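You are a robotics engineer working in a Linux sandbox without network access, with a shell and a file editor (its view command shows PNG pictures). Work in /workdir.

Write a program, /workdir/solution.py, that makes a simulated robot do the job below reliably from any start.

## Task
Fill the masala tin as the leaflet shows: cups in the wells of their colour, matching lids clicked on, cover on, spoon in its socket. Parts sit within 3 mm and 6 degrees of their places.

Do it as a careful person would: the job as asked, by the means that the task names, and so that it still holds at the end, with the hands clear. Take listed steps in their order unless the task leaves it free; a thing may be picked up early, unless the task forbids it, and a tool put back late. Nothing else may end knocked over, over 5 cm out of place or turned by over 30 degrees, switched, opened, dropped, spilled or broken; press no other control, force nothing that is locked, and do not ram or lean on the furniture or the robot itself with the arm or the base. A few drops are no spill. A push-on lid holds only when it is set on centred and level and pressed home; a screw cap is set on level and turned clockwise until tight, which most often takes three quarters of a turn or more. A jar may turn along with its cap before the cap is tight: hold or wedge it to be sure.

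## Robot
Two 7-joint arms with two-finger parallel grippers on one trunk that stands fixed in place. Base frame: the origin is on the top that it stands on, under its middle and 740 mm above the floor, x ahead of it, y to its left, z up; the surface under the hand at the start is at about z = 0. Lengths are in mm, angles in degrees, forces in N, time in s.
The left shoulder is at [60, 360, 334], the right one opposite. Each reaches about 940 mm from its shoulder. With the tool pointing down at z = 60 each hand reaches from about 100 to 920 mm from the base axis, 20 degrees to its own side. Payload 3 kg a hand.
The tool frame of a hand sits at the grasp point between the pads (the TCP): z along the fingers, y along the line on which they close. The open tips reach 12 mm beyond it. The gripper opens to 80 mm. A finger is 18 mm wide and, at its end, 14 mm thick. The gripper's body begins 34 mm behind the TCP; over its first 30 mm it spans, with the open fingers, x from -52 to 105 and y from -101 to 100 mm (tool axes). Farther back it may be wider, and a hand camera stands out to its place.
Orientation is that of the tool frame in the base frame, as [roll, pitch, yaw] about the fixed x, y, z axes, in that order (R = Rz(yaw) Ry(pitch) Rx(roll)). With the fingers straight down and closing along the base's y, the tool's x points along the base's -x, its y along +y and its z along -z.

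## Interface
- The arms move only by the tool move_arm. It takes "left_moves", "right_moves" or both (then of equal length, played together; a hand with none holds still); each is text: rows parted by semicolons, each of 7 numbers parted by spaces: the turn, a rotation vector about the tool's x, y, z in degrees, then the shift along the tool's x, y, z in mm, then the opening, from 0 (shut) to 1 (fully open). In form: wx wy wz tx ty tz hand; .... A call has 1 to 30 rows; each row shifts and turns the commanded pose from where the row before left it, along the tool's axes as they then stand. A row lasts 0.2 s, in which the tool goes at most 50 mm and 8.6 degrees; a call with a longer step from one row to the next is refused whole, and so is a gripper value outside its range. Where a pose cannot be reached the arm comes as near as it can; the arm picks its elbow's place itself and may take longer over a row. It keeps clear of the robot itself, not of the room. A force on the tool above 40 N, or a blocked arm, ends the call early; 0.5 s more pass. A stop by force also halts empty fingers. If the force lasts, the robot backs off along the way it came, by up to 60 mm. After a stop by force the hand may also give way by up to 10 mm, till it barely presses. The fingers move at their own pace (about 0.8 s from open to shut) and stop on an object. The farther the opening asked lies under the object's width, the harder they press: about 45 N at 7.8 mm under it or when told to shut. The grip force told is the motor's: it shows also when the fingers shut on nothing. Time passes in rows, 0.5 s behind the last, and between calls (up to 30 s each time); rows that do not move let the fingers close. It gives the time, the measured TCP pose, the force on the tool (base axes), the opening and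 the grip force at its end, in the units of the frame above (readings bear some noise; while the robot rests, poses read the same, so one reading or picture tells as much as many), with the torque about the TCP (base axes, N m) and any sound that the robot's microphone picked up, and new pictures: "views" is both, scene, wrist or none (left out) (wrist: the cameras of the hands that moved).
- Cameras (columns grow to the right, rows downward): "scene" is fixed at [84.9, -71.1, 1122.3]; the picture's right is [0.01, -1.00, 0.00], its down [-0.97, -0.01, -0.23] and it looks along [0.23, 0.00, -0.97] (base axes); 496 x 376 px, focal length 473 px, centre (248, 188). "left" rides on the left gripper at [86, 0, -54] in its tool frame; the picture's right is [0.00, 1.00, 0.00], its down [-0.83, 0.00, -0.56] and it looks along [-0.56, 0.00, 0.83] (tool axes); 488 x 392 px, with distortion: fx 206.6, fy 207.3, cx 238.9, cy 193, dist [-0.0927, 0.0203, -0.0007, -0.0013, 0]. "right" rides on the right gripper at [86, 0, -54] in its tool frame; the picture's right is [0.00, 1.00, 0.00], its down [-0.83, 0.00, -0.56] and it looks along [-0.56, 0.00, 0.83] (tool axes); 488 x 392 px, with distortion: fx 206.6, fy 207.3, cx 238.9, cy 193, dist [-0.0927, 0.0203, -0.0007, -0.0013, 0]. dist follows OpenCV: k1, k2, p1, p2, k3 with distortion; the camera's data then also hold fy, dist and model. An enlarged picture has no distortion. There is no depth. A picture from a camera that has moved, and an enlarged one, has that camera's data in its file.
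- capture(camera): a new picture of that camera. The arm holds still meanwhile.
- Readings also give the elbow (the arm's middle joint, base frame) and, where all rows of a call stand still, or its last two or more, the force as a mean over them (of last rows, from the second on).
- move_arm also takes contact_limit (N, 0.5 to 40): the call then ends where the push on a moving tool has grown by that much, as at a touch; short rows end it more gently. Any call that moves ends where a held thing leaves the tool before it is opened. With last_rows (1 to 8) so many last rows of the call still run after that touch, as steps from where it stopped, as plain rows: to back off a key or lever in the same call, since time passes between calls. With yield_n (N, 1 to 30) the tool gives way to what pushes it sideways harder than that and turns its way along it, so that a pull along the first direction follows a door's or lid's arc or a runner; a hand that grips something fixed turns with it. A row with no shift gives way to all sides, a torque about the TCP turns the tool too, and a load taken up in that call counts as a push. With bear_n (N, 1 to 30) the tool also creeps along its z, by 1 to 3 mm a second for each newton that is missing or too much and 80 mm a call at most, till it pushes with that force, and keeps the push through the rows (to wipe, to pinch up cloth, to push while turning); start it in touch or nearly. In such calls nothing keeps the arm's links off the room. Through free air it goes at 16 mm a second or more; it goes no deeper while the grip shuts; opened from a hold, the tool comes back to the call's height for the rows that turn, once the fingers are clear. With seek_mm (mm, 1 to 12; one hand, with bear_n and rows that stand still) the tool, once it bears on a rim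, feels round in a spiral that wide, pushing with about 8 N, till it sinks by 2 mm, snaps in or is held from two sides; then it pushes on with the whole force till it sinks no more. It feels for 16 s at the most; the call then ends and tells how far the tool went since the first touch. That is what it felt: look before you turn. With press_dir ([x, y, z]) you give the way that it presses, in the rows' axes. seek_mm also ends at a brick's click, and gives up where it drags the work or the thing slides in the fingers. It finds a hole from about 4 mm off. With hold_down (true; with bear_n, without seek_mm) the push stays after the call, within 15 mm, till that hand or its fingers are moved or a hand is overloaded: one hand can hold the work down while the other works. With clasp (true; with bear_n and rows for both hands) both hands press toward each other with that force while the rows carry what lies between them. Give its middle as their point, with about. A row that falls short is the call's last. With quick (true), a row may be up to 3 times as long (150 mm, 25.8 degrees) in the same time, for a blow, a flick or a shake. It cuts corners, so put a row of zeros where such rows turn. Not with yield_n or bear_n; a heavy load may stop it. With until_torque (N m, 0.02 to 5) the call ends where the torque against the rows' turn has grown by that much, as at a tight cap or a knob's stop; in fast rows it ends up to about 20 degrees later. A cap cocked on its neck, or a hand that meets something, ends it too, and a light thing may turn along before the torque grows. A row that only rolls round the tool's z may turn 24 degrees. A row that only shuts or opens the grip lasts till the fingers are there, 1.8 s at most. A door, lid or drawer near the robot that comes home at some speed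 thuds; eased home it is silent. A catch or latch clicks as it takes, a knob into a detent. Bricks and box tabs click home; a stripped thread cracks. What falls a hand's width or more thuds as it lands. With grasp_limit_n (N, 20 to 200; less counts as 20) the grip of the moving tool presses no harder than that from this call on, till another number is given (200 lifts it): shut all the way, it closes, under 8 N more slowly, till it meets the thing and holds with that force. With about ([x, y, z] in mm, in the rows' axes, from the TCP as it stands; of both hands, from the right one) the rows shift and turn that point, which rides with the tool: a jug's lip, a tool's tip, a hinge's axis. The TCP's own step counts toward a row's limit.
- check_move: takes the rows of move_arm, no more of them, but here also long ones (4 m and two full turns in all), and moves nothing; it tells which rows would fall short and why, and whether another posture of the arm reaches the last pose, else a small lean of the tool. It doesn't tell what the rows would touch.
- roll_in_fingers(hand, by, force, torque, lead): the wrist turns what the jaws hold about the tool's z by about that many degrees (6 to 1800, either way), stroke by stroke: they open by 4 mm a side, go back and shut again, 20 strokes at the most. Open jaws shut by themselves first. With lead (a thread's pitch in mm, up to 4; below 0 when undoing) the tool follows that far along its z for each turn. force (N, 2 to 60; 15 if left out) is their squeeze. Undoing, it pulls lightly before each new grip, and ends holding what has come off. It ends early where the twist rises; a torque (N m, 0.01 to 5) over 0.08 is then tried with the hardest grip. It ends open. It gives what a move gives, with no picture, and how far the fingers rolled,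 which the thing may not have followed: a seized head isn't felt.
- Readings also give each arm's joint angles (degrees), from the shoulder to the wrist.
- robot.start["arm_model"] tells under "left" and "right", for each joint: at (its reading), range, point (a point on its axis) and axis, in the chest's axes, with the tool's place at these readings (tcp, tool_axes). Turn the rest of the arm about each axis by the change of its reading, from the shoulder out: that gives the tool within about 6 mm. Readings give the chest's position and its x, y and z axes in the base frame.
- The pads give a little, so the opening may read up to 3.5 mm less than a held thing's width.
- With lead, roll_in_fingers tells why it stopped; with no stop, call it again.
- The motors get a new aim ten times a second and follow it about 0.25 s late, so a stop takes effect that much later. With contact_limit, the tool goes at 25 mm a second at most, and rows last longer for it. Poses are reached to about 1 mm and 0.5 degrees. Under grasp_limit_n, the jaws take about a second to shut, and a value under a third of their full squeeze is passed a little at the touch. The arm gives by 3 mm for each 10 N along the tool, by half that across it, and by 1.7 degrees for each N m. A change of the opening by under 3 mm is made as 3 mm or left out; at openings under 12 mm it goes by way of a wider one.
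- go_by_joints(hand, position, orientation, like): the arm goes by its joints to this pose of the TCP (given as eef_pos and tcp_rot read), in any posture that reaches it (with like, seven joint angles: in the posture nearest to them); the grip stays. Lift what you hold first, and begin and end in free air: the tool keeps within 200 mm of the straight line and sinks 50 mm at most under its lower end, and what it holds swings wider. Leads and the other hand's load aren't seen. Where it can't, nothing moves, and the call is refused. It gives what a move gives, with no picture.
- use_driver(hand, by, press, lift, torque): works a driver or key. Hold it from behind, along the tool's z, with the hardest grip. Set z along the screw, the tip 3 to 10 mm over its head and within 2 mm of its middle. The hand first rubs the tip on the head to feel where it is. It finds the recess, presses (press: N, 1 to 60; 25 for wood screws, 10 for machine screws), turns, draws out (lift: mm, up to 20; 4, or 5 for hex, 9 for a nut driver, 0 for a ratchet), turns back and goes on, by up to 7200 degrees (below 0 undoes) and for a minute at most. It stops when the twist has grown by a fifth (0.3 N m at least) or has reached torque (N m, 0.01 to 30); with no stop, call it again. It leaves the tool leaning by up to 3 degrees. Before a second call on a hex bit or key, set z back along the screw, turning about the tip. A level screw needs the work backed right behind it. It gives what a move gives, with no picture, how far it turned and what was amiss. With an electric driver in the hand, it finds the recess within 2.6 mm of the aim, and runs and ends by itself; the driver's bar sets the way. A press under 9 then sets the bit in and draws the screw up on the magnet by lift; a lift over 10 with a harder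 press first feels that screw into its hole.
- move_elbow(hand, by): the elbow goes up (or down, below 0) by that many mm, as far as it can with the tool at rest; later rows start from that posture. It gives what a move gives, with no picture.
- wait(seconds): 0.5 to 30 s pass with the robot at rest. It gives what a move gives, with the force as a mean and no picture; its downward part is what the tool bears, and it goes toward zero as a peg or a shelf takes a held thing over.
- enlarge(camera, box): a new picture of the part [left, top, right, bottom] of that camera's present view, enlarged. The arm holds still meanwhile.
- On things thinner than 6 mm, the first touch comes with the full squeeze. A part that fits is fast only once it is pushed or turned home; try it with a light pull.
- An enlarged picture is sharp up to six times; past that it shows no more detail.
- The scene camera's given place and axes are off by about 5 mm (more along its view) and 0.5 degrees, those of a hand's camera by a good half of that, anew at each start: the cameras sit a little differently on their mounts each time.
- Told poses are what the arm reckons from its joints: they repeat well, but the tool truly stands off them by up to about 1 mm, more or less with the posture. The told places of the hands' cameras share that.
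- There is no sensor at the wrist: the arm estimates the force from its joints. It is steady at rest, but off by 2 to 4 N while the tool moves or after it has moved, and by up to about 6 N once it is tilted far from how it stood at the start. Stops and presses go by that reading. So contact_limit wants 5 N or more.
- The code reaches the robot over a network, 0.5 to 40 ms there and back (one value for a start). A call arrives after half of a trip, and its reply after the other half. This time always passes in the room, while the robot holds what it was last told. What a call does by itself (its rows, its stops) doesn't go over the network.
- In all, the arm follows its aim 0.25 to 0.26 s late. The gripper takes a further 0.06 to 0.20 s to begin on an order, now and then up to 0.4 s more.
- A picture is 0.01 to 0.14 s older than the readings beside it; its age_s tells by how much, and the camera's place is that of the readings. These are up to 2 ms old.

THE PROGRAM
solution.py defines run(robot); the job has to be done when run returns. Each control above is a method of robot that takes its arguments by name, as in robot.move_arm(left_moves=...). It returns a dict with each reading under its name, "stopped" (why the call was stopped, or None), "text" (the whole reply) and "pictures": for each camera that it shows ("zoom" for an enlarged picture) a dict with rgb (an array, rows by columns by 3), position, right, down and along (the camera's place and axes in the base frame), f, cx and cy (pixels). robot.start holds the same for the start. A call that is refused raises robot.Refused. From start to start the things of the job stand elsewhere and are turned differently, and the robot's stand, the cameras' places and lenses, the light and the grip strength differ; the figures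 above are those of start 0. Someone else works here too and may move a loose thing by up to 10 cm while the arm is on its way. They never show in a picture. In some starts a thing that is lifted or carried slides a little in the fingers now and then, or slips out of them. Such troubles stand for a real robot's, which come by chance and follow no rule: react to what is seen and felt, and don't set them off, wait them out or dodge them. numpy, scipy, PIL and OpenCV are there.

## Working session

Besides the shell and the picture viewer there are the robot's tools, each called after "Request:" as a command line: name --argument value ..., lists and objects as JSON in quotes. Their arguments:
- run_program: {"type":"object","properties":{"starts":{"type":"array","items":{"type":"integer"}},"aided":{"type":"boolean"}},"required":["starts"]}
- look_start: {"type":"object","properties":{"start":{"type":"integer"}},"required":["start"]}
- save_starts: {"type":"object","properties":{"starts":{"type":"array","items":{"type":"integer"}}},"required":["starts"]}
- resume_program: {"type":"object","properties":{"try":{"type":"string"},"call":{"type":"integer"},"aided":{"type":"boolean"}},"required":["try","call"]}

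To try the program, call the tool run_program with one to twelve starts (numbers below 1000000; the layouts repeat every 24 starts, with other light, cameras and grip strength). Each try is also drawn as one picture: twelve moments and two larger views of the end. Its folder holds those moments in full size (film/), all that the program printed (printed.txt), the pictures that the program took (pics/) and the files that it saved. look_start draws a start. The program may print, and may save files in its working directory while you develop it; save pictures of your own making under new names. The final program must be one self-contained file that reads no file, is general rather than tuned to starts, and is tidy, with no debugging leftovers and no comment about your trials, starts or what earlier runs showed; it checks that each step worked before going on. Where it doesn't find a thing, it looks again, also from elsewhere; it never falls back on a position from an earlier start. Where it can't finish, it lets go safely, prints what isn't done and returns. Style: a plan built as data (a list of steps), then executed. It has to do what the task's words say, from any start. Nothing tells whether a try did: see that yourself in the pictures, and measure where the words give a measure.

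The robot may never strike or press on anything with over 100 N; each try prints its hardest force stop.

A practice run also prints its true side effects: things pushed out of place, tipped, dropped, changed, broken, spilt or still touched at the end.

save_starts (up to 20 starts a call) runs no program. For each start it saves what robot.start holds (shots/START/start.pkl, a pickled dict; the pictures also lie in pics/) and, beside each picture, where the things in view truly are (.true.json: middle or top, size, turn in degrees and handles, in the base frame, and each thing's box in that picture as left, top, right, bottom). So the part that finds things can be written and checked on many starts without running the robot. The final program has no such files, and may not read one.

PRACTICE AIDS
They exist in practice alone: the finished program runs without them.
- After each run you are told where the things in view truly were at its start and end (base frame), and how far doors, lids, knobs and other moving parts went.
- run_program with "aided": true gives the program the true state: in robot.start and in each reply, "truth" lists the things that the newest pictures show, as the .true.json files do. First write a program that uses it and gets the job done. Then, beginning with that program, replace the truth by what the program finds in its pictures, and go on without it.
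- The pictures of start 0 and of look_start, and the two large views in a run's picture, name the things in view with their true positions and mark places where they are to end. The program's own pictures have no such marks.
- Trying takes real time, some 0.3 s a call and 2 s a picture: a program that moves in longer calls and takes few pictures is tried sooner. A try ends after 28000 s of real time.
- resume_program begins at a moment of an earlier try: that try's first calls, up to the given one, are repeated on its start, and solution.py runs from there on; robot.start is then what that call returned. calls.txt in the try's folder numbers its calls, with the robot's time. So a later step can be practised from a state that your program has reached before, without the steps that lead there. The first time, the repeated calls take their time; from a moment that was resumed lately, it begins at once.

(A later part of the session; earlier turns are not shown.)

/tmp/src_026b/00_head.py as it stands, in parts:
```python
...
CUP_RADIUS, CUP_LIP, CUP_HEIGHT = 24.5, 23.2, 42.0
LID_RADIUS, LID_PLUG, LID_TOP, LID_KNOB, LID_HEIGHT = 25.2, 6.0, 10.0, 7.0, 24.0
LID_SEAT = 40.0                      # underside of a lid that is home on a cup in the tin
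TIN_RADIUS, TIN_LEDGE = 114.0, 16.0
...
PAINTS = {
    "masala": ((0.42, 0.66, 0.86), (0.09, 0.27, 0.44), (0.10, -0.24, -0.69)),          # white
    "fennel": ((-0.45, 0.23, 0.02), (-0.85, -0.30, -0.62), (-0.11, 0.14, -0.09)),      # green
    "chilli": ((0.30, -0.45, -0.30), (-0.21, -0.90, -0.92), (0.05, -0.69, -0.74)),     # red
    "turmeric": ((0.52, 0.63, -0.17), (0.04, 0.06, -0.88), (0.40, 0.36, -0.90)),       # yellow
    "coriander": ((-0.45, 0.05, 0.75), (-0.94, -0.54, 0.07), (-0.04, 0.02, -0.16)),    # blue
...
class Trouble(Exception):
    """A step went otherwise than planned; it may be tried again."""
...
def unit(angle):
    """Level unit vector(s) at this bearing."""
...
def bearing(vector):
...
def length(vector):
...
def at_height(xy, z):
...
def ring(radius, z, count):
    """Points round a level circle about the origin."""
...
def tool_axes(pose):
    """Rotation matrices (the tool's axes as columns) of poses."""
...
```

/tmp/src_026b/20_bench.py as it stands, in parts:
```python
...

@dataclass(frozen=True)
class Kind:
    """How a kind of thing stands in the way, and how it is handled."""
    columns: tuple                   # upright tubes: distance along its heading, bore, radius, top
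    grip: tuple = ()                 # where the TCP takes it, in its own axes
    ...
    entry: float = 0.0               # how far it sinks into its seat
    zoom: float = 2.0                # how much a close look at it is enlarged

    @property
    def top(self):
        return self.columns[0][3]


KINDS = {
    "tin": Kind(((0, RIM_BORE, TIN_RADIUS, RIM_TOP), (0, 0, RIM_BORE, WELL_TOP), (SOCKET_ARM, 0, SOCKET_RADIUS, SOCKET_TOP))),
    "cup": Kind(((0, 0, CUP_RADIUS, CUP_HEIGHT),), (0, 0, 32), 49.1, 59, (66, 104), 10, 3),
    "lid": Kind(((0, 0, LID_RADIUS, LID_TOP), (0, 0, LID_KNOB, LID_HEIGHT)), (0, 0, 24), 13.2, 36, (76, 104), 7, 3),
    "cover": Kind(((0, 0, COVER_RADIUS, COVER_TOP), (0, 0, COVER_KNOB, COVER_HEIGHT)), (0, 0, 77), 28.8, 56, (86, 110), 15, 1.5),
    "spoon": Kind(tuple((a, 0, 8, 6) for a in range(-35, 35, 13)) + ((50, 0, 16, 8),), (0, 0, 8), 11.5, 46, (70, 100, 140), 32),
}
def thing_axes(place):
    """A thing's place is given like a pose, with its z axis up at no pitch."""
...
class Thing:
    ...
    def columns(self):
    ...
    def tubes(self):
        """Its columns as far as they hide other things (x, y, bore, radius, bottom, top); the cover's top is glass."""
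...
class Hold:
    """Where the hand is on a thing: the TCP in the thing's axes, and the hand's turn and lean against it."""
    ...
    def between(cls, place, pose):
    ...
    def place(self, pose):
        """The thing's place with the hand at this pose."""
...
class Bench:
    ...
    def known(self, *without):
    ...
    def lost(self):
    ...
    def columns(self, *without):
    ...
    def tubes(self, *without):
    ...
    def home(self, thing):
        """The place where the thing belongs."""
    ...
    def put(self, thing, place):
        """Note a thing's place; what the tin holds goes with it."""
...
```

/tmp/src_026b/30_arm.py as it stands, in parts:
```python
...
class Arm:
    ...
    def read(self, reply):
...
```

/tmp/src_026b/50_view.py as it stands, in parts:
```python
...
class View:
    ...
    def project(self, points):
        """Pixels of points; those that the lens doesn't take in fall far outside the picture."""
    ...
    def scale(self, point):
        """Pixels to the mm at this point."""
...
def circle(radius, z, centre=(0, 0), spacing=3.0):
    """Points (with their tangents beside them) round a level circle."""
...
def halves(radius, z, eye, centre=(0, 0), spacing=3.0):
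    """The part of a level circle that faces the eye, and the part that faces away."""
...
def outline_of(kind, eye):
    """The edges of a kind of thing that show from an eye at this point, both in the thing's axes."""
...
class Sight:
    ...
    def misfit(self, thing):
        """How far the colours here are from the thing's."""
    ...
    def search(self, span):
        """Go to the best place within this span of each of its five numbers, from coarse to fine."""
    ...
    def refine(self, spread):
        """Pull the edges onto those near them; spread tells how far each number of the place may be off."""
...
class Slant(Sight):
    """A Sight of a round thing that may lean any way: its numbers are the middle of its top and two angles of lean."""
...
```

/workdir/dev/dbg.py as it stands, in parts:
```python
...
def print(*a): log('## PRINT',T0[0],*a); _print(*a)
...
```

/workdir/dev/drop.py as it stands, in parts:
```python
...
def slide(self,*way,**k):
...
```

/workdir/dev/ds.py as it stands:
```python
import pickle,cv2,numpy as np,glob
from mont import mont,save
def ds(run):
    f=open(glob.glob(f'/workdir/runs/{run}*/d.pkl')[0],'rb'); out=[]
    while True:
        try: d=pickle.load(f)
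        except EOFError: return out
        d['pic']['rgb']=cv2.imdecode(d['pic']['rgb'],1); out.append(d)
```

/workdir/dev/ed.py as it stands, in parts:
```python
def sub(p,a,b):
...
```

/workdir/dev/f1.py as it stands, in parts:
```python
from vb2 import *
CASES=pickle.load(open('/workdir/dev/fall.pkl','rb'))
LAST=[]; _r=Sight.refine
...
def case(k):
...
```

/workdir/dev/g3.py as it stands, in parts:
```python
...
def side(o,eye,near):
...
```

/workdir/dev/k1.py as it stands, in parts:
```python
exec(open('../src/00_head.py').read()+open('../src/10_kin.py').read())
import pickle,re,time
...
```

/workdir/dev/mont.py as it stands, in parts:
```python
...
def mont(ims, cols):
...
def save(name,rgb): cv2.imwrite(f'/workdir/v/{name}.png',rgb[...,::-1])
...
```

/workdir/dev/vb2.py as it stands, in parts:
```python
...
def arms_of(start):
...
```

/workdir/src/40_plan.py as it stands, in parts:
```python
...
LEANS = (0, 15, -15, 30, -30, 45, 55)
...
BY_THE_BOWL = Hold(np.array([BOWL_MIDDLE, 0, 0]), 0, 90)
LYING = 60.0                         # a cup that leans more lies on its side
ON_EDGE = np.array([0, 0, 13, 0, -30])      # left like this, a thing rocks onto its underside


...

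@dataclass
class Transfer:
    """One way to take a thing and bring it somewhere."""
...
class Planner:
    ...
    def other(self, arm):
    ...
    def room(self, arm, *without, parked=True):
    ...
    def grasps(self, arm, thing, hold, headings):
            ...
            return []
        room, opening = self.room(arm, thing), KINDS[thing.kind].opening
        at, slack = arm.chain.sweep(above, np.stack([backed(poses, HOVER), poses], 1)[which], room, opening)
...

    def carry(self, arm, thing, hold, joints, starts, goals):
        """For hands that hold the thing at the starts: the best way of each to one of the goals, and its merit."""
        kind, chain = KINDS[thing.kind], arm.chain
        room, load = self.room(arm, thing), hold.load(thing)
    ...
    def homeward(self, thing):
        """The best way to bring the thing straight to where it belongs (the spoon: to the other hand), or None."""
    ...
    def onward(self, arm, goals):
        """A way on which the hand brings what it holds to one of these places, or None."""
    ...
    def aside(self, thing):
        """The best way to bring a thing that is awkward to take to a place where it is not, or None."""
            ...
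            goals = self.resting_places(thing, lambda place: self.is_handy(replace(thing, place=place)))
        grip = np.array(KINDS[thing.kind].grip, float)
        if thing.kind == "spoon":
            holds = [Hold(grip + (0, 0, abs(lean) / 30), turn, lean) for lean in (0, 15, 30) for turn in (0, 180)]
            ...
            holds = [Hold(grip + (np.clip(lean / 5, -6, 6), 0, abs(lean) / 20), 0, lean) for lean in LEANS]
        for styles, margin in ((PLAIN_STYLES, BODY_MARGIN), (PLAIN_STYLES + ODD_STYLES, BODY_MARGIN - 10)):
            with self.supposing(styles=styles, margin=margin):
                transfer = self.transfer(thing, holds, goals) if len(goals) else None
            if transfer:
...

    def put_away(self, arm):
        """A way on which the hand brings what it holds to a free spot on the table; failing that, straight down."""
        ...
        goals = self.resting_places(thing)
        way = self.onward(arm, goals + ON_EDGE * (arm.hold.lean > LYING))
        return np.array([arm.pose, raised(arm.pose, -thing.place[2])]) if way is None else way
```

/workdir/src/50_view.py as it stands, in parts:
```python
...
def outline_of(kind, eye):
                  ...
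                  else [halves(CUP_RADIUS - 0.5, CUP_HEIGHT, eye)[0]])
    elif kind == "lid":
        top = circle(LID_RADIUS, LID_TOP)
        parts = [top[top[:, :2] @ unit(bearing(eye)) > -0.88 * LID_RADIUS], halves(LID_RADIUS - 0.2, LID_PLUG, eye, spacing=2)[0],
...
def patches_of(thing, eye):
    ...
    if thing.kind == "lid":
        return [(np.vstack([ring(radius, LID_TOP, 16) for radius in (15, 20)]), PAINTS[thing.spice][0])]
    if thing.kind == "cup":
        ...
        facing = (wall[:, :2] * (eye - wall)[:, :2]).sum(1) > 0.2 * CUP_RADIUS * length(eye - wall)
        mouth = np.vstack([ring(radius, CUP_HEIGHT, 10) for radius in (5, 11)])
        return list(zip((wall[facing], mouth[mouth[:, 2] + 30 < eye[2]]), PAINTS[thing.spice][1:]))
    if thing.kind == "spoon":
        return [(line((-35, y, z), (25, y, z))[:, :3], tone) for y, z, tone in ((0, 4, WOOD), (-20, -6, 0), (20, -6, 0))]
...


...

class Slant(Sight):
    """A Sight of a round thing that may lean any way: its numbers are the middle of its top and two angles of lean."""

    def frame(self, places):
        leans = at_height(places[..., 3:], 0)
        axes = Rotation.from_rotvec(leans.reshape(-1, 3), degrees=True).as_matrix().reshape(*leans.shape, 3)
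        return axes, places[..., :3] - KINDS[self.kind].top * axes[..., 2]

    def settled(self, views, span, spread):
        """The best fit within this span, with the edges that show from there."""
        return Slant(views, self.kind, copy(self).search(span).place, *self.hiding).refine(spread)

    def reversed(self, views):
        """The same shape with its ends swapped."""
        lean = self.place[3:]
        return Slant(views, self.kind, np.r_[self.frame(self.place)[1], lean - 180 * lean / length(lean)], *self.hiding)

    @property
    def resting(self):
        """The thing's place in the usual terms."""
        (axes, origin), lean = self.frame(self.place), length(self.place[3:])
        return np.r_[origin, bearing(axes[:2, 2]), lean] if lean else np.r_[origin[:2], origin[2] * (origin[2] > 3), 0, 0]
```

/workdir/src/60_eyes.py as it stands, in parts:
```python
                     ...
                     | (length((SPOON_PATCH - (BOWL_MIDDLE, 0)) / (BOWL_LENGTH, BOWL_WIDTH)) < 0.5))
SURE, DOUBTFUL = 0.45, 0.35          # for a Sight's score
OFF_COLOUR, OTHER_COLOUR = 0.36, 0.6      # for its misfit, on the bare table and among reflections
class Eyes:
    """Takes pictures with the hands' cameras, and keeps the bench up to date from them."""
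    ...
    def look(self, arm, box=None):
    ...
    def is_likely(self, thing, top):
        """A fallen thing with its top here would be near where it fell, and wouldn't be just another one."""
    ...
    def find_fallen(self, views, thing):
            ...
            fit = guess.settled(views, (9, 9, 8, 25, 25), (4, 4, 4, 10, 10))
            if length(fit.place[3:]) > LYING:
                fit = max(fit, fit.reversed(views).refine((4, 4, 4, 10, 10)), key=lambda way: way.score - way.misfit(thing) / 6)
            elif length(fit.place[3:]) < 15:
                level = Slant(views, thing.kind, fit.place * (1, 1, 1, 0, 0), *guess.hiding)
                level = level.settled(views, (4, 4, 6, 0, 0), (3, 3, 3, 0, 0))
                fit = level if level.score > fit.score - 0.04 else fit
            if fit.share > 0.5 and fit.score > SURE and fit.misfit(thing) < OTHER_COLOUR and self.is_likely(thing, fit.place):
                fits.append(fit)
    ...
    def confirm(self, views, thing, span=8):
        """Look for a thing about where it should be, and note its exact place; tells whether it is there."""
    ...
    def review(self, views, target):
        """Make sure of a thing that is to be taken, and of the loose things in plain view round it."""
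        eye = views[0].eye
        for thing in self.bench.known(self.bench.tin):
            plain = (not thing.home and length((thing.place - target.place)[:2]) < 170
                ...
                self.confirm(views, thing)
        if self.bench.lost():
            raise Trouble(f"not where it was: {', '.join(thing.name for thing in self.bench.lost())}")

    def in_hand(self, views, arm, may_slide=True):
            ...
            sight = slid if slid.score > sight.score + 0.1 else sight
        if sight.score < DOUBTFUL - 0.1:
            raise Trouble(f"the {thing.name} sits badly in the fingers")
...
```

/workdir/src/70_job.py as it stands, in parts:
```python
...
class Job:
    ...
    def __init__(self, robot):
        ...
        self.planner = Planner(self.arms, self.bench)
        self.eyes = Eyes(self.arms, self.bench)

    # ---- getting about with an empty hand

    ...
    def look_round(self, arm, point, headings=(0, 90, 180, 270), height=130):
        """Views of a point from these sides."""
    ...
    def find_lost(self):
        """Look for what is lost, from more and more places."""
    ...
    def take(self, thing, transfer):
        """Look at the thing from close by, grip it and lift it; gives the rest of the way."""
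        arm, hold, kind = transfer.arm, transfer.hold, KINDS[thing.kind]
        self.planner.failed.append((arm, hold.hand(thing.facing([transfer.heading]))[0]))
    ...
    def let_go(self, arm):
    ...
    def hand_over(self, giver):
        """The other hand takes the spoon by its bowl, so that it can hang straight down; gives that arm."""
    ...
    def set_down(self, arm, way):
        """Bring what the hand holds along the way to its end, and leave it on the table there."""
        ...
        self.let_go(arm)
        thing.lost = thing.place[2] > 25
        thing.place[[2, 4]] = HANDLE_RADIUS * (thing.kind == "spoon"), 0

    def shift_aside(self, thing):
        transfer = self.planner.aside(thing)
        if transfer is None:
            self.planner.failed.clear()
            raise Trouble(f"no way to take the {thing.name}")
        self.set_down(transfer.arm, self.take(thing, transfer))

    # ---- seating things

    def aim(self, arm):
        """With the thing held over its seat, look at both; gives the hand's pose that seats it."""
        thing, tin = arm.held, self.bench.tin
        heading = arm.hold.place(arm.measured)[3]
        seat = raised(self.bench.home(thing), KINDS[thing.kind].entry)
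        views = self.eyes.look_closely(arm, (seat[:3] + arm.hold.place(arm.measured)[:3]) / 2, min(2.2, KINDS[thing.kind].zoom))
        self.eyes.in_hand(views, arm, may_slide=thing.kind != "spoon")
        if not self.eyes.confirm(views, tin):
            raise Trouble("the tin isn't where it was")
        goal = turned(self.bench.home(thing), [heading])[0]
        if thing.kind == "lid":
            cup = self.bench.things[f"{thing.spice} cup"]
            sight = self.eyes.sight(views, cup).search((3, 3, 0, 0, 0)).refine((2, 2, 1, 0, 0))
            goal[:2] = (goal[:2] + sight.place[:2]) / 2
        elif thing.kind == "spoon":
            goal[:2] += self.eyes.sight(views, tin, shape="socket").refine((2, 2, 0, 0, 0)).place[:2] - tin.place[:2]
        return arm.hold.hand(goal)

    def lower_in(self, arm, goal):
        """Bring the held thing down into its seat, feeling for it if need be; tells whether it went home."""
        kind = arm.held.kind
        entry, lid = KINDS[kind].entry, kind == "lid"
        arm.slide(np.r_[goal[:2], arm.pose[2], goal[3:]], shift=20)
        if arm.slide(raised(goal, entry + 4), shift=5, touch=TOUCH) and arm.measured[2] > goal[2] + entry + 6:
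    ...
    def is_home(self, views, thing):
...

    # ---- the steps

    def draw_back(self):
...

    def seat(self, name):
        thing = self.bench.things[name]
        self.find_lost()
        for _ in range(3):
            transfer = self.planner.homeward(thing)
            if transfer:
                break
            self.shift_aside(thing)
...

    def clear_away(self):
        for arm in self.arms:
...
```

View /workdir/v/a.png

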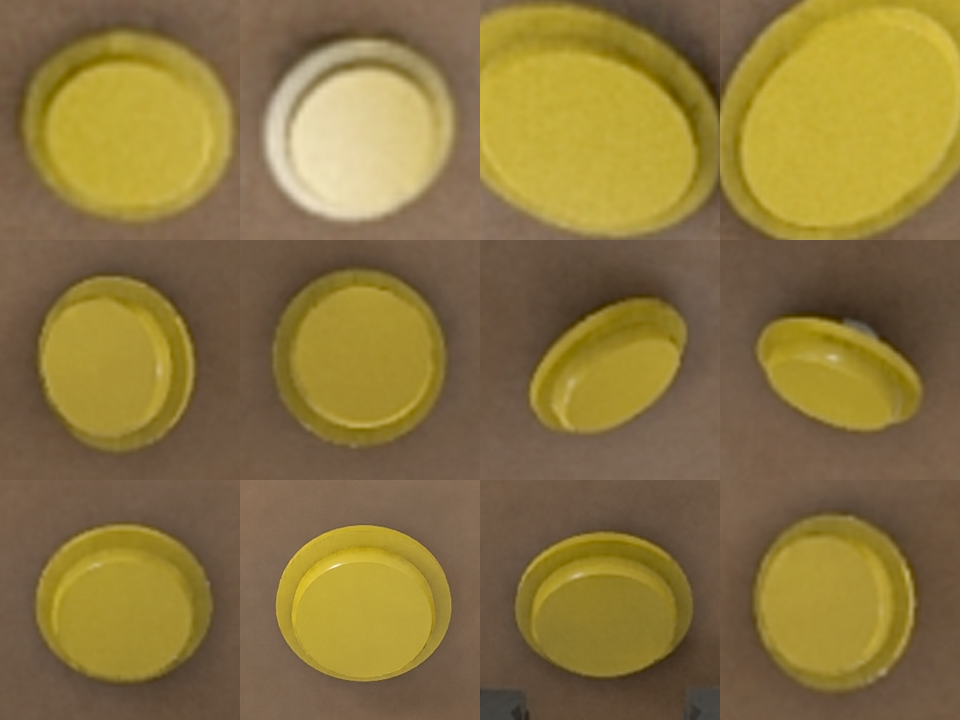

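```bash
cd /workdir; cat > /tmp/e.py <<'EOF'
import sys; sys.path.insert(0,'/workdir/dev')
from ed import *
H='src/00_head.py'; B='src/20_bench.py'; P='src/40_plan.py'; V='src/50_view.py'; E='src/60_eyes.py'; J='src/70_job.py'
sub(H,"LID_SEAT = 40.0 ","PLUG_RADIUS = 19.5\nLID_SEAT = 40.0 ")
# kinds
sub(B,'''@dataclass(frozen=True)
class Kind:''','''LYING = 60.0                         # a cup or lid that leans more has fallen over


@dataclass(frozen=True)
class Kind:''')
sub(B,"""    zoom: float = 2.0                # how much a close look at it is enlarged
""","""    zoom: float = 2.0                # how much a close look at it is enlarged
    waist: float = 0.0               # where along its axis it is taken when it has fallen over
    on_edge: tuple = (13, 30)        # left at this height and slant, it rocks onto its underside
""")
sub(B,"(66, 104), 10, 3),","(66, 104), 10, 3, 23),")
sub(B,"""(0, 0, 24), 13.2, 36, (76, 104), 7, 3),""","""(0, 0, 24), 13.2, 36, (76, 104), 7, 3,
                8, (21, 66)),""")
sub(B,"""    @property
    def middle(self):""","""    @property
    def overturned(self):
        return bool(self.spice) and abs(self.place[4]) > LYING

    @property
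    def handling(self):
        \"\"\"The kind that it is handled as: an overturned lid is taken by its rim, like a cup.\"\"\"
        return KINDS["cup" if self.overturned else self.kind]

    @property
    def middle(self):""")
# planner
sub(P,"""LYING = 60.0                         # a cup that leans more lies on its side
ON_EDGE = np.array([0, 0, 13, 0, -30])      # left like this, a thing rocks onto its underside
""","")
sub(P,"""@dataclass
class Transfer:""","""def on_edge(thing, places):
    \"\"\"The thing tipped either way at these places, for a hand that can't turn it quite upright.\"\"\"
    height, slant = KINDS[thing.kind].on_edge
    return np.vstack([places + (0, 0, height, 0, side * slant) for side in (-1, 1)])


def holds_on(thing):
    \"\"\"The holds by which a thing can be laid elsewhere, the plainest first.\"\"\"
    kind, slant = KINDS[thing.kind], thing.place[4]
    if thing.kind == "spoon":
        return [Hold(np.add(kind.grip, (0, 0, lean / 30)), turn, lean) for lean in (0, 15, 30) for turn in (0, 180)]
    if thing.overturned:
        return [Hold((0, 0, kind.waist) - short * tool_axes(np.array([0, 0, 0, 0, lean]))[:, 2], 0, lean)
                for short in (4, 8) for lean in (slant - 15, slant - 25, slant, 50 - slant, 35 - slant)]
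    return [Hold(np.add(kind.grip, (np.clip(lean / 5, -6, 6), 0, abs(lean) / 20)), 0, lean) for lean in LEANS]


@dataclass
class Transfer:""")
sub(P,"room, opening = self.room(arm, thing), KINDS[thing.kind].opening","room, opening = self.room(arm, thing), thing.handling.opening")
sub(P,"kind, chain = KINDS[thing.kind], arm.chain","kind, chain = thing.handling, arm.chain")
between(P,"        grip = np.array(KINDS[thing.kind].grip, float)\n        if thing.kind == \"spoon\":","        for styles, margin in","""        if thing.overturned:
            goals = on_edge(thing, goals)
""")
sub(P,"transfer = self.transfer(thing, holds, goals) if len(goals) else None","transfer = self.transfer(thing, holds_on(thing), goals) if len(goals) else None")
sub(P,"""    def put_away(self, arm):""","""    def in_the_way(self, thing):
        \"\"\"The open cups and loose lids that stand where the fingers would go, the worst first.\"\"\"
        fingers = thing.middle[:2] + 35 * unit(thing.place[3] + np.array([90, -90]))
        gaps = {other: length(other.place[:2] - fingers).min() for other in self.bench.known()
                if other.spice not in ("", thing.spice) and not self.bench.things[f"{other.spice} lid"].home}
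        return sorted((other for other in gaps if gaps[other] < 65), key=gaps.get)

    def put_away(self, arm):""")
sub(P,"self.onward(arm, goals + ON_EDGE * (arm.hold.lean > LYING))","self.onward(arm, on_edge(thing, goals) if abs(arm.hold.lean) > LYING else goals)")
# outlines
sub(V,"""    elif kind == "lid":
        top =""","""    elif kind == "lid" and eye[2] < 0:
        parts = [circle(LID_RADIUS, LID_PLUG), circle(PLUG_RADIUS - 0.5, 0), halves(PLUG_RADIUS, LID_PLUG, eye)[0]]
    elif kind == "lid":
        top =""")
sub(V,"""        return [(np.vstack([ring(radius, LID_TOP, 16) for radius in (15, 20)]), PAINTS[thing.spice][0])]""",
"""        return [(np.vstack([ring(radius, LID_TOP * (eye[2] > 0), 16) for radius in (15, 20)]), PAINTS[thing.spice][0])]""")
between(V,"class Slant(Sight):","\0","") if 0 else None
s=open('/workdir/'+V).read(); s=s[:s.index("class Slant(Sight):")]+'''class Slant(Sight):
    """A Sight of a round thing that may lean any way: its numbers are the middle of its top and two angles of lean."""
    flip = (1, 1, 1)

    def frame(self, places):
        leans = at_height(places[..., 3:], 0)
        axes = Rotation.from_rotvec(leans.reshape(-1, 3), degrees=True).as_matrix().reshape(*leans.shape, 3) * self.flip
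        return axes, places[..., :3] - KINDS[self.kind].top * axes[..., 2]

    def settled(self, views, span, spread):
        """The best fit within this span, with the edges that show from there."""
        return type(self)(views, self.kind, copy(self).search(span).place, *self.hiding).refine(spread)

    def reversed(self, views):
        """The best fit of the same shape with its ends swapped."""
        (axes, origin), kind = self.frame(self.place), KINDS[self.kind]
        top = origin + (2 * kind.waist - kind.top) * axes[:, 2]
        return Flipped(views, self.kind, np.r_[top, self.place[3:]], *self.hiding).settled(views, (5, 5, 5, 6, 6), (4, 4, 4, 10, 10))

    @property
    def resting(self):
        """The thing's place in the usual terms."""
        axes, origin = self.frame(self.place)
        slant = np.degrees(np.arccos(axes[2, 2]))
        return np.r_[origin, bearing(axes[:2, 2]), slant] if slant else np.r_[origin[:2], origin[2] * (origin[2] > 3), 0, 0]


class Flipped(Slant):
    """A Slant of a thing that is upside down when it doesn't lean."""
    flip = (1, -1, -1)


'''; open('/workdir/'+V,'w').write(s)
sub(E,"""            if length(fit.place[3:]) > LYING:
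                fit = max(fit, fit.reversed(views).refine((4, 4, 4, 10, 10)), key=lambda way: way.score - way.misfit(thing) / 6)
            elif length(fit.place[3:]) < 15:
""","""            slant = length(fit.place[3:])
            if slant > {"cup": LYING, "lid": 15, "cover": 180}[thing.kind]:
                fit = max(fit, fit.reversed(views), key=lambda way: way.score - way.misfit(thing) / 6)
            elif slant < 15:
""")
between(E,"        eye = views[0].eye\n        for thing in self.bench.known(self.bench.tin):","        if self.bench.lost():\n            raise Trouble(f\"not where","""        self.confirm(views, target)
        eye = views[0].eye
        for thing in self.bench.known(target):
            sight, away = self.sight(views, thing), length(thing.place[:2] - eye[:2])
            if thing.home or away > 350:
                continue
            if thing.kind in ("tin", "cover"):
                thing.lost |= sight.share > 0.3 and sight.search((8, 8, 0, 0, 0)).score < GONE
            elif length((thing.place - target.place)[:2]) < 170 and away < 1.2 * eye[2] and sight.share > 0.85:
                self.confirm(views, thing)
""")
sub(E,"SURE, DOUBTFUL = 0.45, 0.35          # for a Sight's score","SURE, DOUBTFUL, GONE = 0.45, 0.35, 0.25      # for a Sight's score")
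sub(E,"sight.score < DOUBTFUL - 0.1","sight.score < GONE")
# job
sub(J,"""        self.eyes = Eyes(self.arms, self.bench)
""","""        self.eyes = Eyes(self.arms, self.bench)
        self.due = []                # the things whose turn has come, the latest first
""")
sub(J,"arm, hold, kind = transfer.arm, transfer.hold, KINDS[thing.kind]","arm, hold, kind = transfer.arm, transfer.hold, thing.handling")
sub(J,"thing.lost = thing.place[2] > 25\n","thing.lost = thing.place[2] > 25 or thing.overturned\n")
between(J,"    def shift_aside(self, thing):","    # ---- seating things",'''    def shift_aside(self, thing):
        """Lay a thing elsewhere, or else one that hems it in."""
        for loose in [thing] + self.planner.in_the_way(thing):
            transfer = self.planner.aside(loose)
            if transfer:
                loose.home = False
                self.set_down(transfer.arm, self.take(loose, transfer))
                self.planner.failed.clear()
                return
        self.planner.failed.clear()
        raise Trouble(f"no way to take the {thing.name}")

    def fetch(self, thing):
        """Take a thing so that it can be brought home; gives the arm and the rest of its way."""
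        for _ in range(6):
            self.find_lost()
            transfer = self.planner.homeward(thing)
            if transfer:
                break
            self.shift_aside(thing)
        else:
            raise Trouble(f"no way to bring the {thing.name} home")
        arm, way = transfer.arm, self.take(thing, transfer)
        if thing.kind == "spoon":
            arm.slide(*way)
            arm = self.hand_over(arm)
            way = self.planner.onward(arm, self.bench.home(thing)[None])
            if way is None:
                raise Trouble("no way on with the spoon")
        return arm, way

''')
between(J,"    def seat(self, name):","    def clear_away(self):",'''    def seat(self, name):
        """Bring a thing home, and after it any that had to make room."""
        self.due.insert(0, self.bench.things[name])
        while missing := [thing for thing in self.due if not thing.home]:
            self.bring_home(missing[0])

''')
sub(J,"""    # ---- the steps
""",'''    def bring_home(self, thing):
        arm, way = self.fetch(thing)
        arm.slide(*way[:-1])
        for _ in range(3):
            goal = self.aim(arm)
            if self.lower_in(arm, goal):
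                break
            arm.slide(np.r_[goal[:2], way[-2, 2], goal[3:]], shift=10)
        else:
            raise Trouble(f"the {thing.name} wouldn't go home")
        self.let_go(arm)
        thing.home = True
        self.bench.put(thing, self.bench.home(thing))
        if not self.is_home([self.eyes.look(arm)], thing):
            views = self.look_round(arm, thing.place)
            if not (self.eyes.confirm(views, self.bench.tin, 12) and self.is_home(views, thing)):
                thing.home, thing.lost = False, True
                raise Trouble(f"the {thing.name} doesn't sit right")

    # ---- the steps
''')
EOF
dev/py /tmp/e.py; dev/mk.sh dev/dbg.py dev/drop.py; cd dev; (./py f1.py %0 > /tmp/f0.txt &  ./py f1.py %1 > /tmp/f1.txt; wait); cat /tmp/f0.txt /tmp/f1.txt | grep -c ok; grep -h BAD /tmp/f0.txt /tmp/f1.txt; grep -h 'true.* 14[0-9] ' /tmp/f?.txt
```

```text
Still running in the background as job /tmp/bash_jobs.1000/59c770092115 (pid 8476).
```

```bash
cat /tmp/bash_jobs.1000/59c770092115/stdout /tmp/bash_jobs.1000/59c770092115/stderr | cut -c1-260
```

```text
91
BAD 026_32_33 fennel cup True 24s [ 0.9  1.4 -5.3] 29 true [315.0, -244.0, 35.0] 43 [(0.73, 0.44, 0, 247), (0.62, 0.27, 28, 5), (0.71, 0.56, 0, 118), (0.64, 0.42, 4, 240)]
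BAD 027_40_136 turmeric lid True 13s [ 0.8 -0.6  0. ] 153 true [511.0, 73.0, 13.0] 144 [(0.79, 0.17, 27, 1), (0.79, 0.18, 27, 1), (0.7, 0.2, 35, 8), (0.84, 1.0, 14, 220)]
BAD 027_40_150 turmeric lid True 17s [ 0.3 -0.5 -0.2] 150 true [517.0, 99.0, 13.0] 143 [(0.8, 0.14, 30, 0), (0.78, 0.14, 34, 0), (0.74, 0.16, 35, 8), (0.66, 0.35, 57, 244)]
BAD 027_38_39 masala cup True 23s [-0.7  0.5 -4.5] 0 true [359.0, 233.0, 35.0] 0 [(0.83, 0.14, 0, 4), (0.8, 0.15, 5, 4), (0.77, 0.15, 0, 1), (0.76, 0.15, 0, 1)]
BAD 027_38_85 turmeric cup True 22s [ 0.6 -0.7  0. ] 0 true [538.0, 296.0, 21.0] 180 [(0.81, 0.34, 0, 1), (0.81, 0.34, 0, 1), (0.8, 0.35, 3, 0), (0.92, 0.87, 0, 391)]
BAD 027_38_110 cumin cup True 16s [-1.   1.6 -4.9] 0 true [291.0, 249.0, 35.0] 0 [(0.76, 0.5, 0, 255), (0.68, 0.28, 9, 6), (0.65, 0.25, 0, 5), (0.64, 0.24, 0, 4)]
BAD 027_40_33 fennel cup True 24s [-0.7  1.3 -3.1] 24 true [393.0, -68.0, 34.0] 37 [(0.56, 0.29, 23, 3), (0.53, 0.27, 23, 5), (0.41, 0.3, 54, 7), (0.43, 0.42, 84, 4)]
BAD 027_40_143 turmeric lid True 16s [ 0.7 -0.5 -0.3] 152 true [514.0, 81.0, 13.0] 143 [(0.81, 0.19, 28, 0), (0.81, 0.19, 28, 0), (0.71, 0.22, 35, 8), (0.85, 1.0, 8, 230)]
BAD 027_40_136 turmeric lid True 13s [ 0.8 -0.6  0. ] 153 true [511.0, 73.0, 13.0] 144 [(0.79, 0.17, 27, 1), (0.79, 0.18, 27, 1), (0.7, 0.2, 35, 8), (0.84, 1.0, 14, 220)]
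BAD 027_40_150 turmeric lid True 17s [ 0.3 -0.5 -0.2] 150 true [517.0, 99.0, 13.0] 143 [(0.8, 0.14, 30, 0), (0.78, 0.14, 34, 0), (0.74, 0.16, 35, 8), (0.66, 0.35, 57, 244)]
ok  027_40_132 turmeric lid True 17s [-0.1  1.2  1.1] 145 true [511.0, 73.0, 13.0] 144 []
BAD 027_40_143 turmeric lid True 16s [ 0.7 -0.5 -0.3] 152 true [514.0, 81.0, 13.0] 143 [(0.81, 0.19, 28, 0), (0.81, 0.19, 28, 0), (0.71, 0.22, 35, 8), (0.85, 1.0, 8, 230)]
```

```bash
cd /workdir; awk '/STEP turmeric cup/,/STEP coriander cup/' runs/027_start38/log.txt | grep -v '^      ' | cut -c1-200; cd dev; cat > t3.py <<'EOF'
from vb2 import *
D=ds('027_start38'); ims=[]; n='turmeric cup'
idx=[i for i,d in enumerate(D) if d['tag'].startswith(n) and n in d['seen'] and d['truth'][n]['tilt']>100 and not d['held']]
print(idx); arms=arms_of(38)
for i in [i for i,d in enumerate(D) if d['tag'].startswith(n)][1:2]+idx[:7]:
    v=views(D,[i],arms)[0]; c=np.array(D[i]['truth'][n]['centre']); u=v.project(c); r=42*v.scale(c)
    M=np.array([[120/r,0,120-u[0]*120/r],[0,120/r,120-u[1]*120/r]])
    ims.append(cv2.warpAffine(np.clip(255*(v.colour/255)**.7,0,255).astype('u1'),M,(240,240),flags=cv2.INTER_CUBIC))
save('a',mont(ims,4))
EOF
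./py t3.py
```

```text
# STEP turmeric cup into its well 508.40
#  take turmeric cup left [575.5,433.8,0.0,0.0,0.0] lean 0.00 turn 0.00 h 330.00 merit 48.78 to [419.2,210.5,36.0,374.6,0.0]
    confirm turmeric cup True 0.88 0.21 by [-1.0,0.8,0.0,0.0] err [-0.5 -0.5  0. ] tilt 0
    confirm coriander cup True 0.87 0.23 by [0.3,-2.0,0.0,0.0] err [-1.8 -1.3  0. ] tilt 0
    confirm turmeric cup True 0.87 0.27 by [0.2,-0.9,0.0,0.0] err [-0.3 -1.4  0. ] tilt 0
## DROP turmeric cup [477.8,294.2,98.0,1437.9,0.0] d 102.20
## PRINT 525.80 turmeric cup into its well: the turmeric cup slipped
## fallen turmeric cup True 4 18s [538.6,295.3,0.0,0.0,0.0] true ([538.0, 296.0, 21.0], [0.0, 42.0], 180, True)
#  take turmeric cup left [538.6,295.3,0.0,0.0,0.0] lean 0.00 turn 0.00 h 315.00 merit 48.40 to [419.2,210.5,36.0,374.6,0.0]
    confirm turmeric cup True 0.59 0.47 by [-1.1,-0.1,0.0,0.0] err [-0.5 -0.8  0. ] tilt 180
    confirm coriander cup True 0.89 0.06 by [0.6,4.3,0.0,0.0] err [-0.2  0.1  0. ] tilt 0
    confirm turmeric cup True 0.56 0.45 by [-1.7,2.0,0.0,0.0] err [-2.3  1.2  0. ] tilt 180
    in hand [0.68, 0.69] [1.5,0.0,1.4,0.0,0.5] err [-1.3 -0.4  1.2] tilt 180
    confirm tin True 0.75 0.00 by [-0.6,-0.7,0.0,0.0] err [-0.3  0.8  0. ] tilt 0
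#  lower True dz 1.61 dxy [-0.8,-0.3] snap False
#   is_home turmeric cup True 0.68 [1.1,0.1] err [-0.3 -1.2  0. ] tilt 180
# STEP coriander cup into its well 582.30
[82, 83, 84, 85, 86, 87, 88, 91]
```

View /workdir/v/a.png

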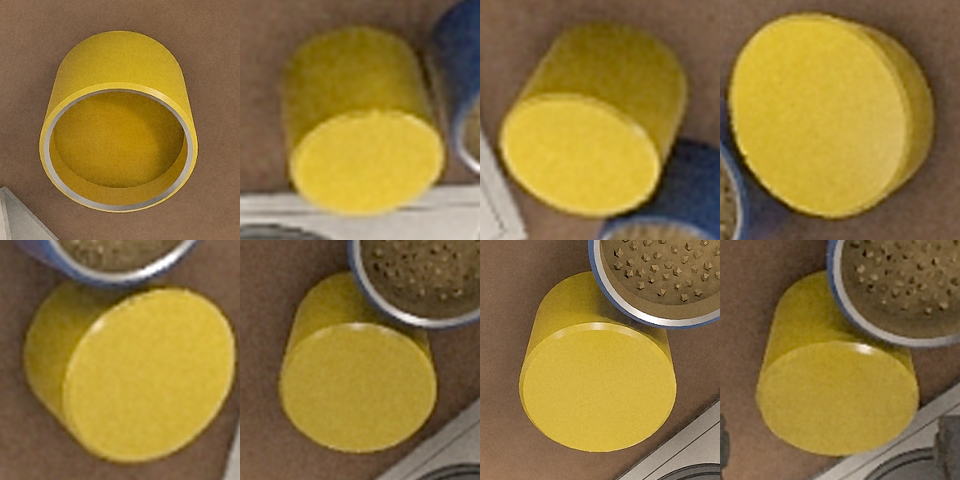

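```bash
cd /workdir; cat > /tmp/e.py <<'EOF'
import sys; sys.path.insert(0,'/workdir/dev')
from ed import *
H='src/00_head.py'; B='src/20_bench.py'; P='src/40_plan.py'; V='src/50_view.py'; E='src/60_eyes.py'; J='src/70_job.py'
sub(P,'''    """The thing tipped either way at these places, for a hand that can't turn it quite upright."""
    height, slant = KINDS[thing.kind].on_edge
''','''    """The thing tipped either way at these places: a hand can turn it nearly upright, or from upside down onto its side."""
    height, slant = (37, 110) if abs(thing.place[4]) > 160 else KINDS[thing.kind].on_edge
''')
sub(V,"""        mouth = np.vstack([ring(radius, CUP_HEIGHT, 10) for radius in (5, 11)])
        return list(zip((wall[facing], mouth[mouth[:, 2] + 30 < eye[2]]), PAINTS[thing.spice][1:]))
""","""        bottom = np.vstack([ring(radius, 0, 10) for radius in (5, 11)])
        mouth = bottom + (0, 0, CUP_HEIGHT)
        return list(zip((bottom[bottom[:, 2] - 70 > eye[2]], wall[facing], mouth[mouth[:, 2] + 30 < eye[2]]), PAINTS[thing.spice]))
""")
EOF
dev/py /tmp/e.py; cd dev; cat > f2.py <<'EOF'
from f1 import *
import f1
# margins between the two ends, starting from the true middle
for k,(name,D,t) in list(CASES.items())[int(sys.argv[1])::2]:
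    if 'cup' not in name or 20<t['tilt']<160: continue
    E,V,th,t=case(k); hid=(E.bench.tubes(th),E.bench.leaflet)
    fit=Slant(V,'cup',np.r_[np.array(t['centre'])+(0,0,21),0,0],*hid).settled(V,(6,6,5,20,20),(4,4,4,10,10)); r=fit.reversed(V)
    print(k,name,t['tilt'],f'up {fit.score:.2f} {fit.misfit(th):.2f}  down {r.score:.2f} {r.misfit(th):.2f}  margin {fit.score-r.score+(r.misfit(th)-fit.misfit(th))/6:.2f}',flush=True)
EOF
(./py f2.py 0 > /tmp/f0.txt &  ./py f2.py 1 > /tmp/f1.txt; wait); cat /tmp/f0.txt /tmp/f1.txt | sort -k12 -n | head -14; cat /tmp/f?.txt | wc -l
cat > f3.py <<'EOF'
from f1 import *
import vb2
G=outline_of.__globals__; base=outline_of
C=[case(k) for k in CASES if k in('027_40_132','027_40_136','027_40_143','027_40_150')]
for r,zf,inset in product((19.5,20.3,21),(0,1.2),(0.5,1.5)):
    def o(kind,eye):
        if kind=='lid' and eye[2]<0: return np.vstack([circle(LID_RADIUS, LID_PLUG), halves(r-inset,0,eye)[0], halves(r-0.3,zf,eye)[1], halves(r, LID_PLUG, eye)[0]])
        return base(kind,eye)
    G['outline_of']=o; out=[]
    for (E,V,th,t),h in zip(C,(-124,-125,-125.6,-155.7)):
        s=Flipped(V,'lid',np.r_[t['centre'],36*unit(h+90)]).settled(V,(4,4,4,8,8),(4,4,4,10,10)); out.append((s.score,s.resting[4]))
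    print(r,zf,inset,np.mean(out,0).round(2).tolist(),np.array(out)[:,1])
EOF
./py f3.py
```

```text
027_38_85 turmeric cup 180 up 0.80 0.35  down 0.90 0.15  margin -0.13
026_27_39 fennel cup 0 up 0.71 0.18  down 0.73 0.41  margin 0.01
027_38_55 fennel cup 0 up 0.74 0.13  down 0.75 0.39  margin 0.04
027_28_29 fennel cup 0 up 0.75 0.16  down 0.74 0.39  margin 0.05
026_27_43 fennel cup 0 up 0.75 0.18  down 0.73 0.42  margin 0.06
027_34_69 turmeric cup 0 up 0.77 0.37  down 0.74 0.52  margin 0.06
027_36_66 chilli cup 0 up 0.76 0.15  down 0.73 0.32  margin 0.06
027_40_85 cumin cup 0 up 0.71 0.11  down 0.70 0.38  margin 0.06
027_34_99 cumin cup 0 up 0.77 0.08  down 0.75 0.36  margin 0.07
026_31_104 turmeric cup 0 up 0.73 0.41  down 0.67 0.51  margin 0.08
026_31_76 turmeric cup 0 up 0.74 0.42  down 0.68 0.50  margin 0.08
026_32_146 turmeric cup 0 up 0.77 0.34  down 0.72 0.55  margin 0.08
026_37_36 fennel cup 0 up 0.69 0.27  down 0.63 0.38  margin 0.08
026_37_53 chilli cup 0 up 0.69 0.37  down 0.63 0.50  margin 0.08
45
19.5 0 0.5 [0.8, 150.15] [145.4 152.6 151.7 150.9]
19.5 0 1.5 [0.78, 150.55] [147.1 152.5 151.6 150.9]
19.5 1.2 0.5 [0.79, 150.59] [145.1 153.2 152.3 151.7]
19.5 1.2 1.5 [0.77, 150.83] [146.3 153.  152.3 151.7]
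20.3 0 0.5 [0.81, 150.11] [146.9 151.1 151.4 151. ]
20.3 0 1.5 [0.8, 148.39] [142.4 149.9 151.1 150.2]
20.3 1.2 0.5 [0.81, 150.62] [145.9 152.8 152.  151.8]
20.3 1.2 1.5 [0.79, 149.63] [143.3 152.  151.7 151.5]
21 0 0.5 [0.8, 148.62] [144.3 149.9 150.5 149.7]
21 0 1.5 [0.8, 148.19] [143.  149.5 150.6 149.7]
21 1.2 0.5 [0.8, 150.94] [149.6 151.6 151.6 151. ]
21 1.2 1.5 [0.8, 148.98] [143.1 151.1 151.3 150.4]
```

```bash
cd /workdir; cat > /tmp/e.py <<'EOF'
import sys; sys.path.insert(0,'/workdir/dev')
from ed import *
H='src/00_head.py'; B='src/20_bench.py'; P='src/40_plan.py'; V='src/50_view.py'; E='src/60_eyes.py'; J='src/70_job.py'
sub(H,"PLUG_RADIUS = 19.5\n","")
sub(H,"LID_RADIUS, LID_PLUG, LID_TOP, LID_KNOB, LID_HEIGHT = 25.2, 6.0, 10.0, 7.0, 24.0","LID_RADIUS, LID_PLUG, LID_TOP, LID_KNOB, LID_HEIGHT, PLUG_RADIUS = 25.2, 6.0, 10.0, 7.0, 24.0, 20.5")
sub(V,"circle(PLUG_RADIUS - 0.5, 0)","circle(PLUG_RADIUS - 1, 0)")
between(E,"            slant = length(fit.place[3:])\n","                level = Slant(views","            if length(fit.place[3:]) < 15:\n")
sub(E,"""            if fit.share > 0.5 and fit.score > SURE and""","""            if thing.spice and fit.score > DOUBTFUL:
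                fit = max(fit, fit.reversed(views), key=lambda way: way.score - way.misfit(thing) / 6 - way.resting[4] / 3000)
            if fit.share > 0.5 and fit.score > SURE and""")
EOF
dev/py /tmp/e.py; dev/mk.sh dev/dbg.py dev/drop.py; cd dev; sed -i 's/length(e)>4.5 or abs(th.place\[4\]-t\[.tilt.\])>6/length(e)>6 or abs(th.place[4]-t["tilt"])>10/' f1.py; (./py f1.py %0 > /tmp/f0.txt &  ./py f1.py %1 > /tmp/f1.txt; wait); cat /tmp/f0.txt /tmp/f1.txt | grep -c ok; grep -h BAD /tmp/f0.txt /tmp/f1.txt | cut -c1-250; grep -h 'true.* 1[4-8][0-9] ' /tmp/f?.txt | cut -c1-150
```

```text
Still running in the background as job /tmp/bash_jobs.1000/54bcc9cd8110 (pid 8747).
```

```bash
cat /tmp/bash_jobs.1000/54bcc9cd8110/stdout /tmp/bash_jobs.1000/54bcc9cd8110/stderr | cut -c1-260; cd /workdir; sed -n '/def find_fallen/,/return bool/p' src/60_eyes.py
```

```text
91
BAD 026_28_29 fennel cup True 25s [204.5 190.8  -2.6] 176 true [196.0, -166.0, 25.0] 90 [(0.84, 0.5, 4, 279), (0.71, 0.47, 88, 1), (0.72, 0.5, 89, 1), (0.71, 0.47, 91, 1)]
BAD 026_32_33 fennel cup True 24s [  1.7 114.2 -39.5] 177 true [315.0, -244.0, 35.0] 43 [(0.85, 0.35, 3, 120), (0.75, 0.45, 46, 3), (0.74, 0.46, 43, 2), (0.73, 0.44, 0, 247)]
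BAD 026_34_52 fennel cup True 22s [ 34.8 -64.8 -37.4] 178 true [297.0, -181.0, 34.0] 32 [(0.8, 0.21, 2, 82), (0.79, 0.25, 28, 3), (0.82, 0.36, 3, 75), (0.75, 0.39, 37, 4)]
BAD 026_32_214 chilli lid True 19s [218.4 -85.6  24.6] 173 true [131.0, -103.0, 12.0] 0 [(0.85, 0.45, 7, 235), (0.69, 0.13, 0, 1), (0.59, 0.06, 13, 5), (0.61, 0.25, 5, 294)]
BAD 027_34_43 fennel cup True 23s [ 30.1  68.3 -37.8] 174 true [304.0, -194.0, 34.0] 68 [(0.8, 0.35, 6, 83), (0.86, 0.76, 14, 139), (0.71, 0.41, 69, 1), (0.71, 0.42, 111, 2)]
BAD 027_36_32 fennel cup True 21s [ 0.3  1.9 -1.8] 106 true [425.0, 52.0, 33.0] 73 [(0.67, 0.38, 74, 2), (0.65, 0.38, 105, 2), (0.69, 0.55, 107, 2), (0.67, 0.55, 73, 2)]
BAD 027_38_130 mustard cup True 20s [-0.9 -0.7  0.1] 77 true [281.0, 210.0, 32.0] 101 [(0.73, 0.44, 4, 119), (0.64, 0.34, 0, 120), (0.61, 0.33, 102, 1), (0.61, 0.34, 76, 1)]
BAD 027_40_33 fennel cup True 22s [-0.7  1.3 -3.1] 24 true [393.0, -68.0, 34.0] 37 [(0.56, 0.29, 23, 3), (0.53, 0.27, 23, 5), (0.58, 0.45, 28, 3), (0.59, 0.49, 45, 4)]
ok  027_40_136 turmeric lid True 14s [ 0.6 -0.5 -0.1] 152 true [511.0, 73.0, 13.0] 144 []
ok  027_40_150 turmeric lid True 13s [ 0.4 -0.4 -0.9] 151 true [517.0, 99.0, 13.0] 143 []
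ok  027_38_85 turmeric cup True 19s [ 0.6 -0.5 -1. ] 179 true [538.0, 296.0, 21.0] 180 []
ok  027_40_132 turmeric lid True 14s [-0.6  0.7  1.8] 150 true [511.0, 73.0, 13.0] 144 []
ok  027_40_143 turmeric lid True 16s [ 0.7 -0.4 -0.5] 152 true [514.0, 81.0, 13.0] 143 []
    def find_fallen(self, views, thing):
        """Look for a round thing that may lie askew or on others; tells whether it was found."""
        fits = []
        for guess in self.guesses(views, thing):
            fit = guess.settled(views, (9, 9, 8, 25, 25), (4, 4, 4, 10, 10))
            if length(fit.place[3:]) < 15:
                level = Slant(views, thing.kind, fit.place * (1, 1, 1, 0, 0), *guess.hiding)
                level = level.settled(views, (4, 4, 6, 0, 0), (3, 3, 3, 0, 0))
                fit = level if level.score > fit.score - 0.04 else fit
            if thing.spice and fit.score > DOUBTFUL:
                fit = max(fit, fit.reversed(views), key=lambda way: way.score - way.misfit(thing) / 6 - way.resting[4] / 3000)
            if fit.share > 0.5 and fit.score > SURE and fit.misfit(thing) < OTHER_COLOUR and self.is_likely(thing, fit.place):
                fits.append(fit)
        if fits:
            self.bench.put(thing, max(fits, key=lambda fit: fit.score - fit.misfit(thing) / 3).resting)
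        return bool(fits)
```

```bash
cd /workdir; cat > /tmp/e.py <<'EOF'
import sys; sys.path.insert(0,'/workdir/dev')
from ed import *
H='src/00_head.py'; B='src/20_bench.py'; P='src/40_plan.py'; V='src/50_view.py'; E='src/60_eyes.py'; J='src/70_job.py'
sub(V,"bottom[bottom[:, 2] - 70 > eye[2]]","bottom[bottom[:, 2] - 0.8 * length(eye[:2]) > eye[2]]")
sub(E,"""            if fit.share > 0.5 and fit.score > SURE and fit.misfit(thing) < OTHER_COLOUR and self.is_likely(thing, fit.place):
""","""            if (fit.share > 0.5 and fit.score > SURE and fit.misfit(thing) < OTHER_COLOUR
                    and self.is_likely(thing, fit.place) and self.is_possible(thing, fit.resting)):
""")
sub(E,"""    def find_fallen(self, views, thing):""",'''    def is_possible(self, thing, place):
        """At this place a round thing would be sunk neither in the table nor in another thing."""
        (_, _, radius, height), axis = KINDS[thing.kind].columns[0], thing_axes(place)[:, 2]
        middle = place[:3] + height / 2 * axis
        return middle[2] - height / 2 * abs(axis[2]) - radius * length(axis[:2]) > -7 and not any(
            bore <= length(middle[:2] - (x, y)) < outer - 5 and middle[2] < top - 3 for x, y, bore, outer, _, top in self.bench.tubes(thing))

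    def find_fallen(self, views, thing):''')
EOF
dev/py /tmp/e.py; dev/mk.sh dev/dbg.py dev/drop.py; cd dev; (./py f1.py 026_28_29 026_32_33 026_34_52 026_32_214 027_38_85 026_38_39 027_27_ > /tmp/f0.txt &  ./py f1.py 027_34_43 027_36_32 027_38_130 027_40_33 026_36_49 026_34_78 026_27_112 027_28_ > /tmp/f1.txt; wait); cut -c1-250 /tmp/f0.txt /tmp/f1.txt
```

```text
ok  026_28_29 fennel cup True 25s [-0.6 -0.2 -1.3] 89 true [196.0, -166.0, 25.0] 90 []
BAD 026_32_33 fennel cup True 26s [ 0.6  0.8 -3.7] 134 true [315.0, -244.0, 35.0] 43 [(0.85, 0.35, 3, 120), (0.75, 0.45, 46, 3), (0.74, 0.45, 43, 2), (0.73, 0.44, 0, 247)]
BAD 026_32_214 chilli lid True 17s [218.4 -85.6  24.6] 173 true [131.0, -103.0, 12.0] 0 [(0.85, 0.45, 7, 235), (0.69, 0.13, 0, 1), (0.59, 0.06, 13, 5), (0.61, 0.25, 5, 294)]
ok  026_34_52 fennel cup True 22s [ 0.8  0.2 -3.8] 28 true [297.0, -181.0, 34.0] 32 []
ok  026_38_39 masala cup True 21s [-1.2  0.6 -0.2] 72 true [312.0, 200.0, 33.0] 71 []
ok  027_27_23 masala cup True 23s [ 0.2 -0.5 -0.8] 70 true [371.0, 76.0, 34.0] 70 []
ok  027_27_30 masala cup True 23s [-0.1 -0.6 -0.6] 71 true [371.0, 76.0, 34.0] 70 []
ok  027_27_40 masala cup True 21s [-0.1  0.   0. ] 0 true [198.0, -23.0, 21.0] 0 []
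ok  027_38_85 turmeric cup True 27s [ 0.6 -0.5 -1. ] 179 true [538.0, 296.0, 21.0] 180 []
ok  026_27_112 cumin cup True 23s [ 0.1  0.4 -1.3] 89 true [412.0, 261.0, 25.0] 90 []
ok  026_34_78 turmeric cup True 23s [-1.2  1.3 -0.8] 88 true [313.0, -163.0, 39.0] 90 []
ok  026_36_49 chilli cup True 22s [ 0.8  1.6 -1.8] 76 true [422.0, 57.0, 33.0] 75 []
ok  027_28_29 fennel cup True 22s [-1.1 -0.2  0. ] 0 true [207.0, -124.0, 21.0] 0 []
ok  027_28_54 coriander cup True 26s [-0.2  1.5 -3.2] 35 true [382.0, -127.0, 34.0] 29 []
ok  027_28_70 cumin cup True 25s [-0.5  1.8 -1.6] 88 true [369.0, 37.0, 25.0] 90 []
ok  027_28_74 cumin cup True 26s [ 0.5 -0.7 -1.7] 90 true [369.0, 37.0, 25.0] 90 []
ok  027_28_90 mustard cup True 24s [ 0.1 -1.  -0.8] 72 true [281.0, -198.0, 33.0] 71 []
ok  027_34_43 fennel cup True 25s [ 0.8  1.  -1.1] 69 true [304.0, -194.0, 34.0] 68 []
ok  027_36_32 fennel cup True 20s [ 0.6  1.8 -1.6] 72 true [425.0, 52.0, 33.0] 73 []
ok  027_38_130 mustard cup True 22s [-1.  -0.2 -1. ] 99 true [281.0, 210.0, 32.0] 101 []
BAD 027_40_33 fennel cup True 23s [-0.7  1.3 -3.1] 24 true [393.0, -68.0, 34.0] 37 [(0.56, 0.29, 23, 3), (0.53, 0.27, 23, 5), (0.58, 0.46, 28, 3), (0.59, 0.52, 45, 4)]
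```

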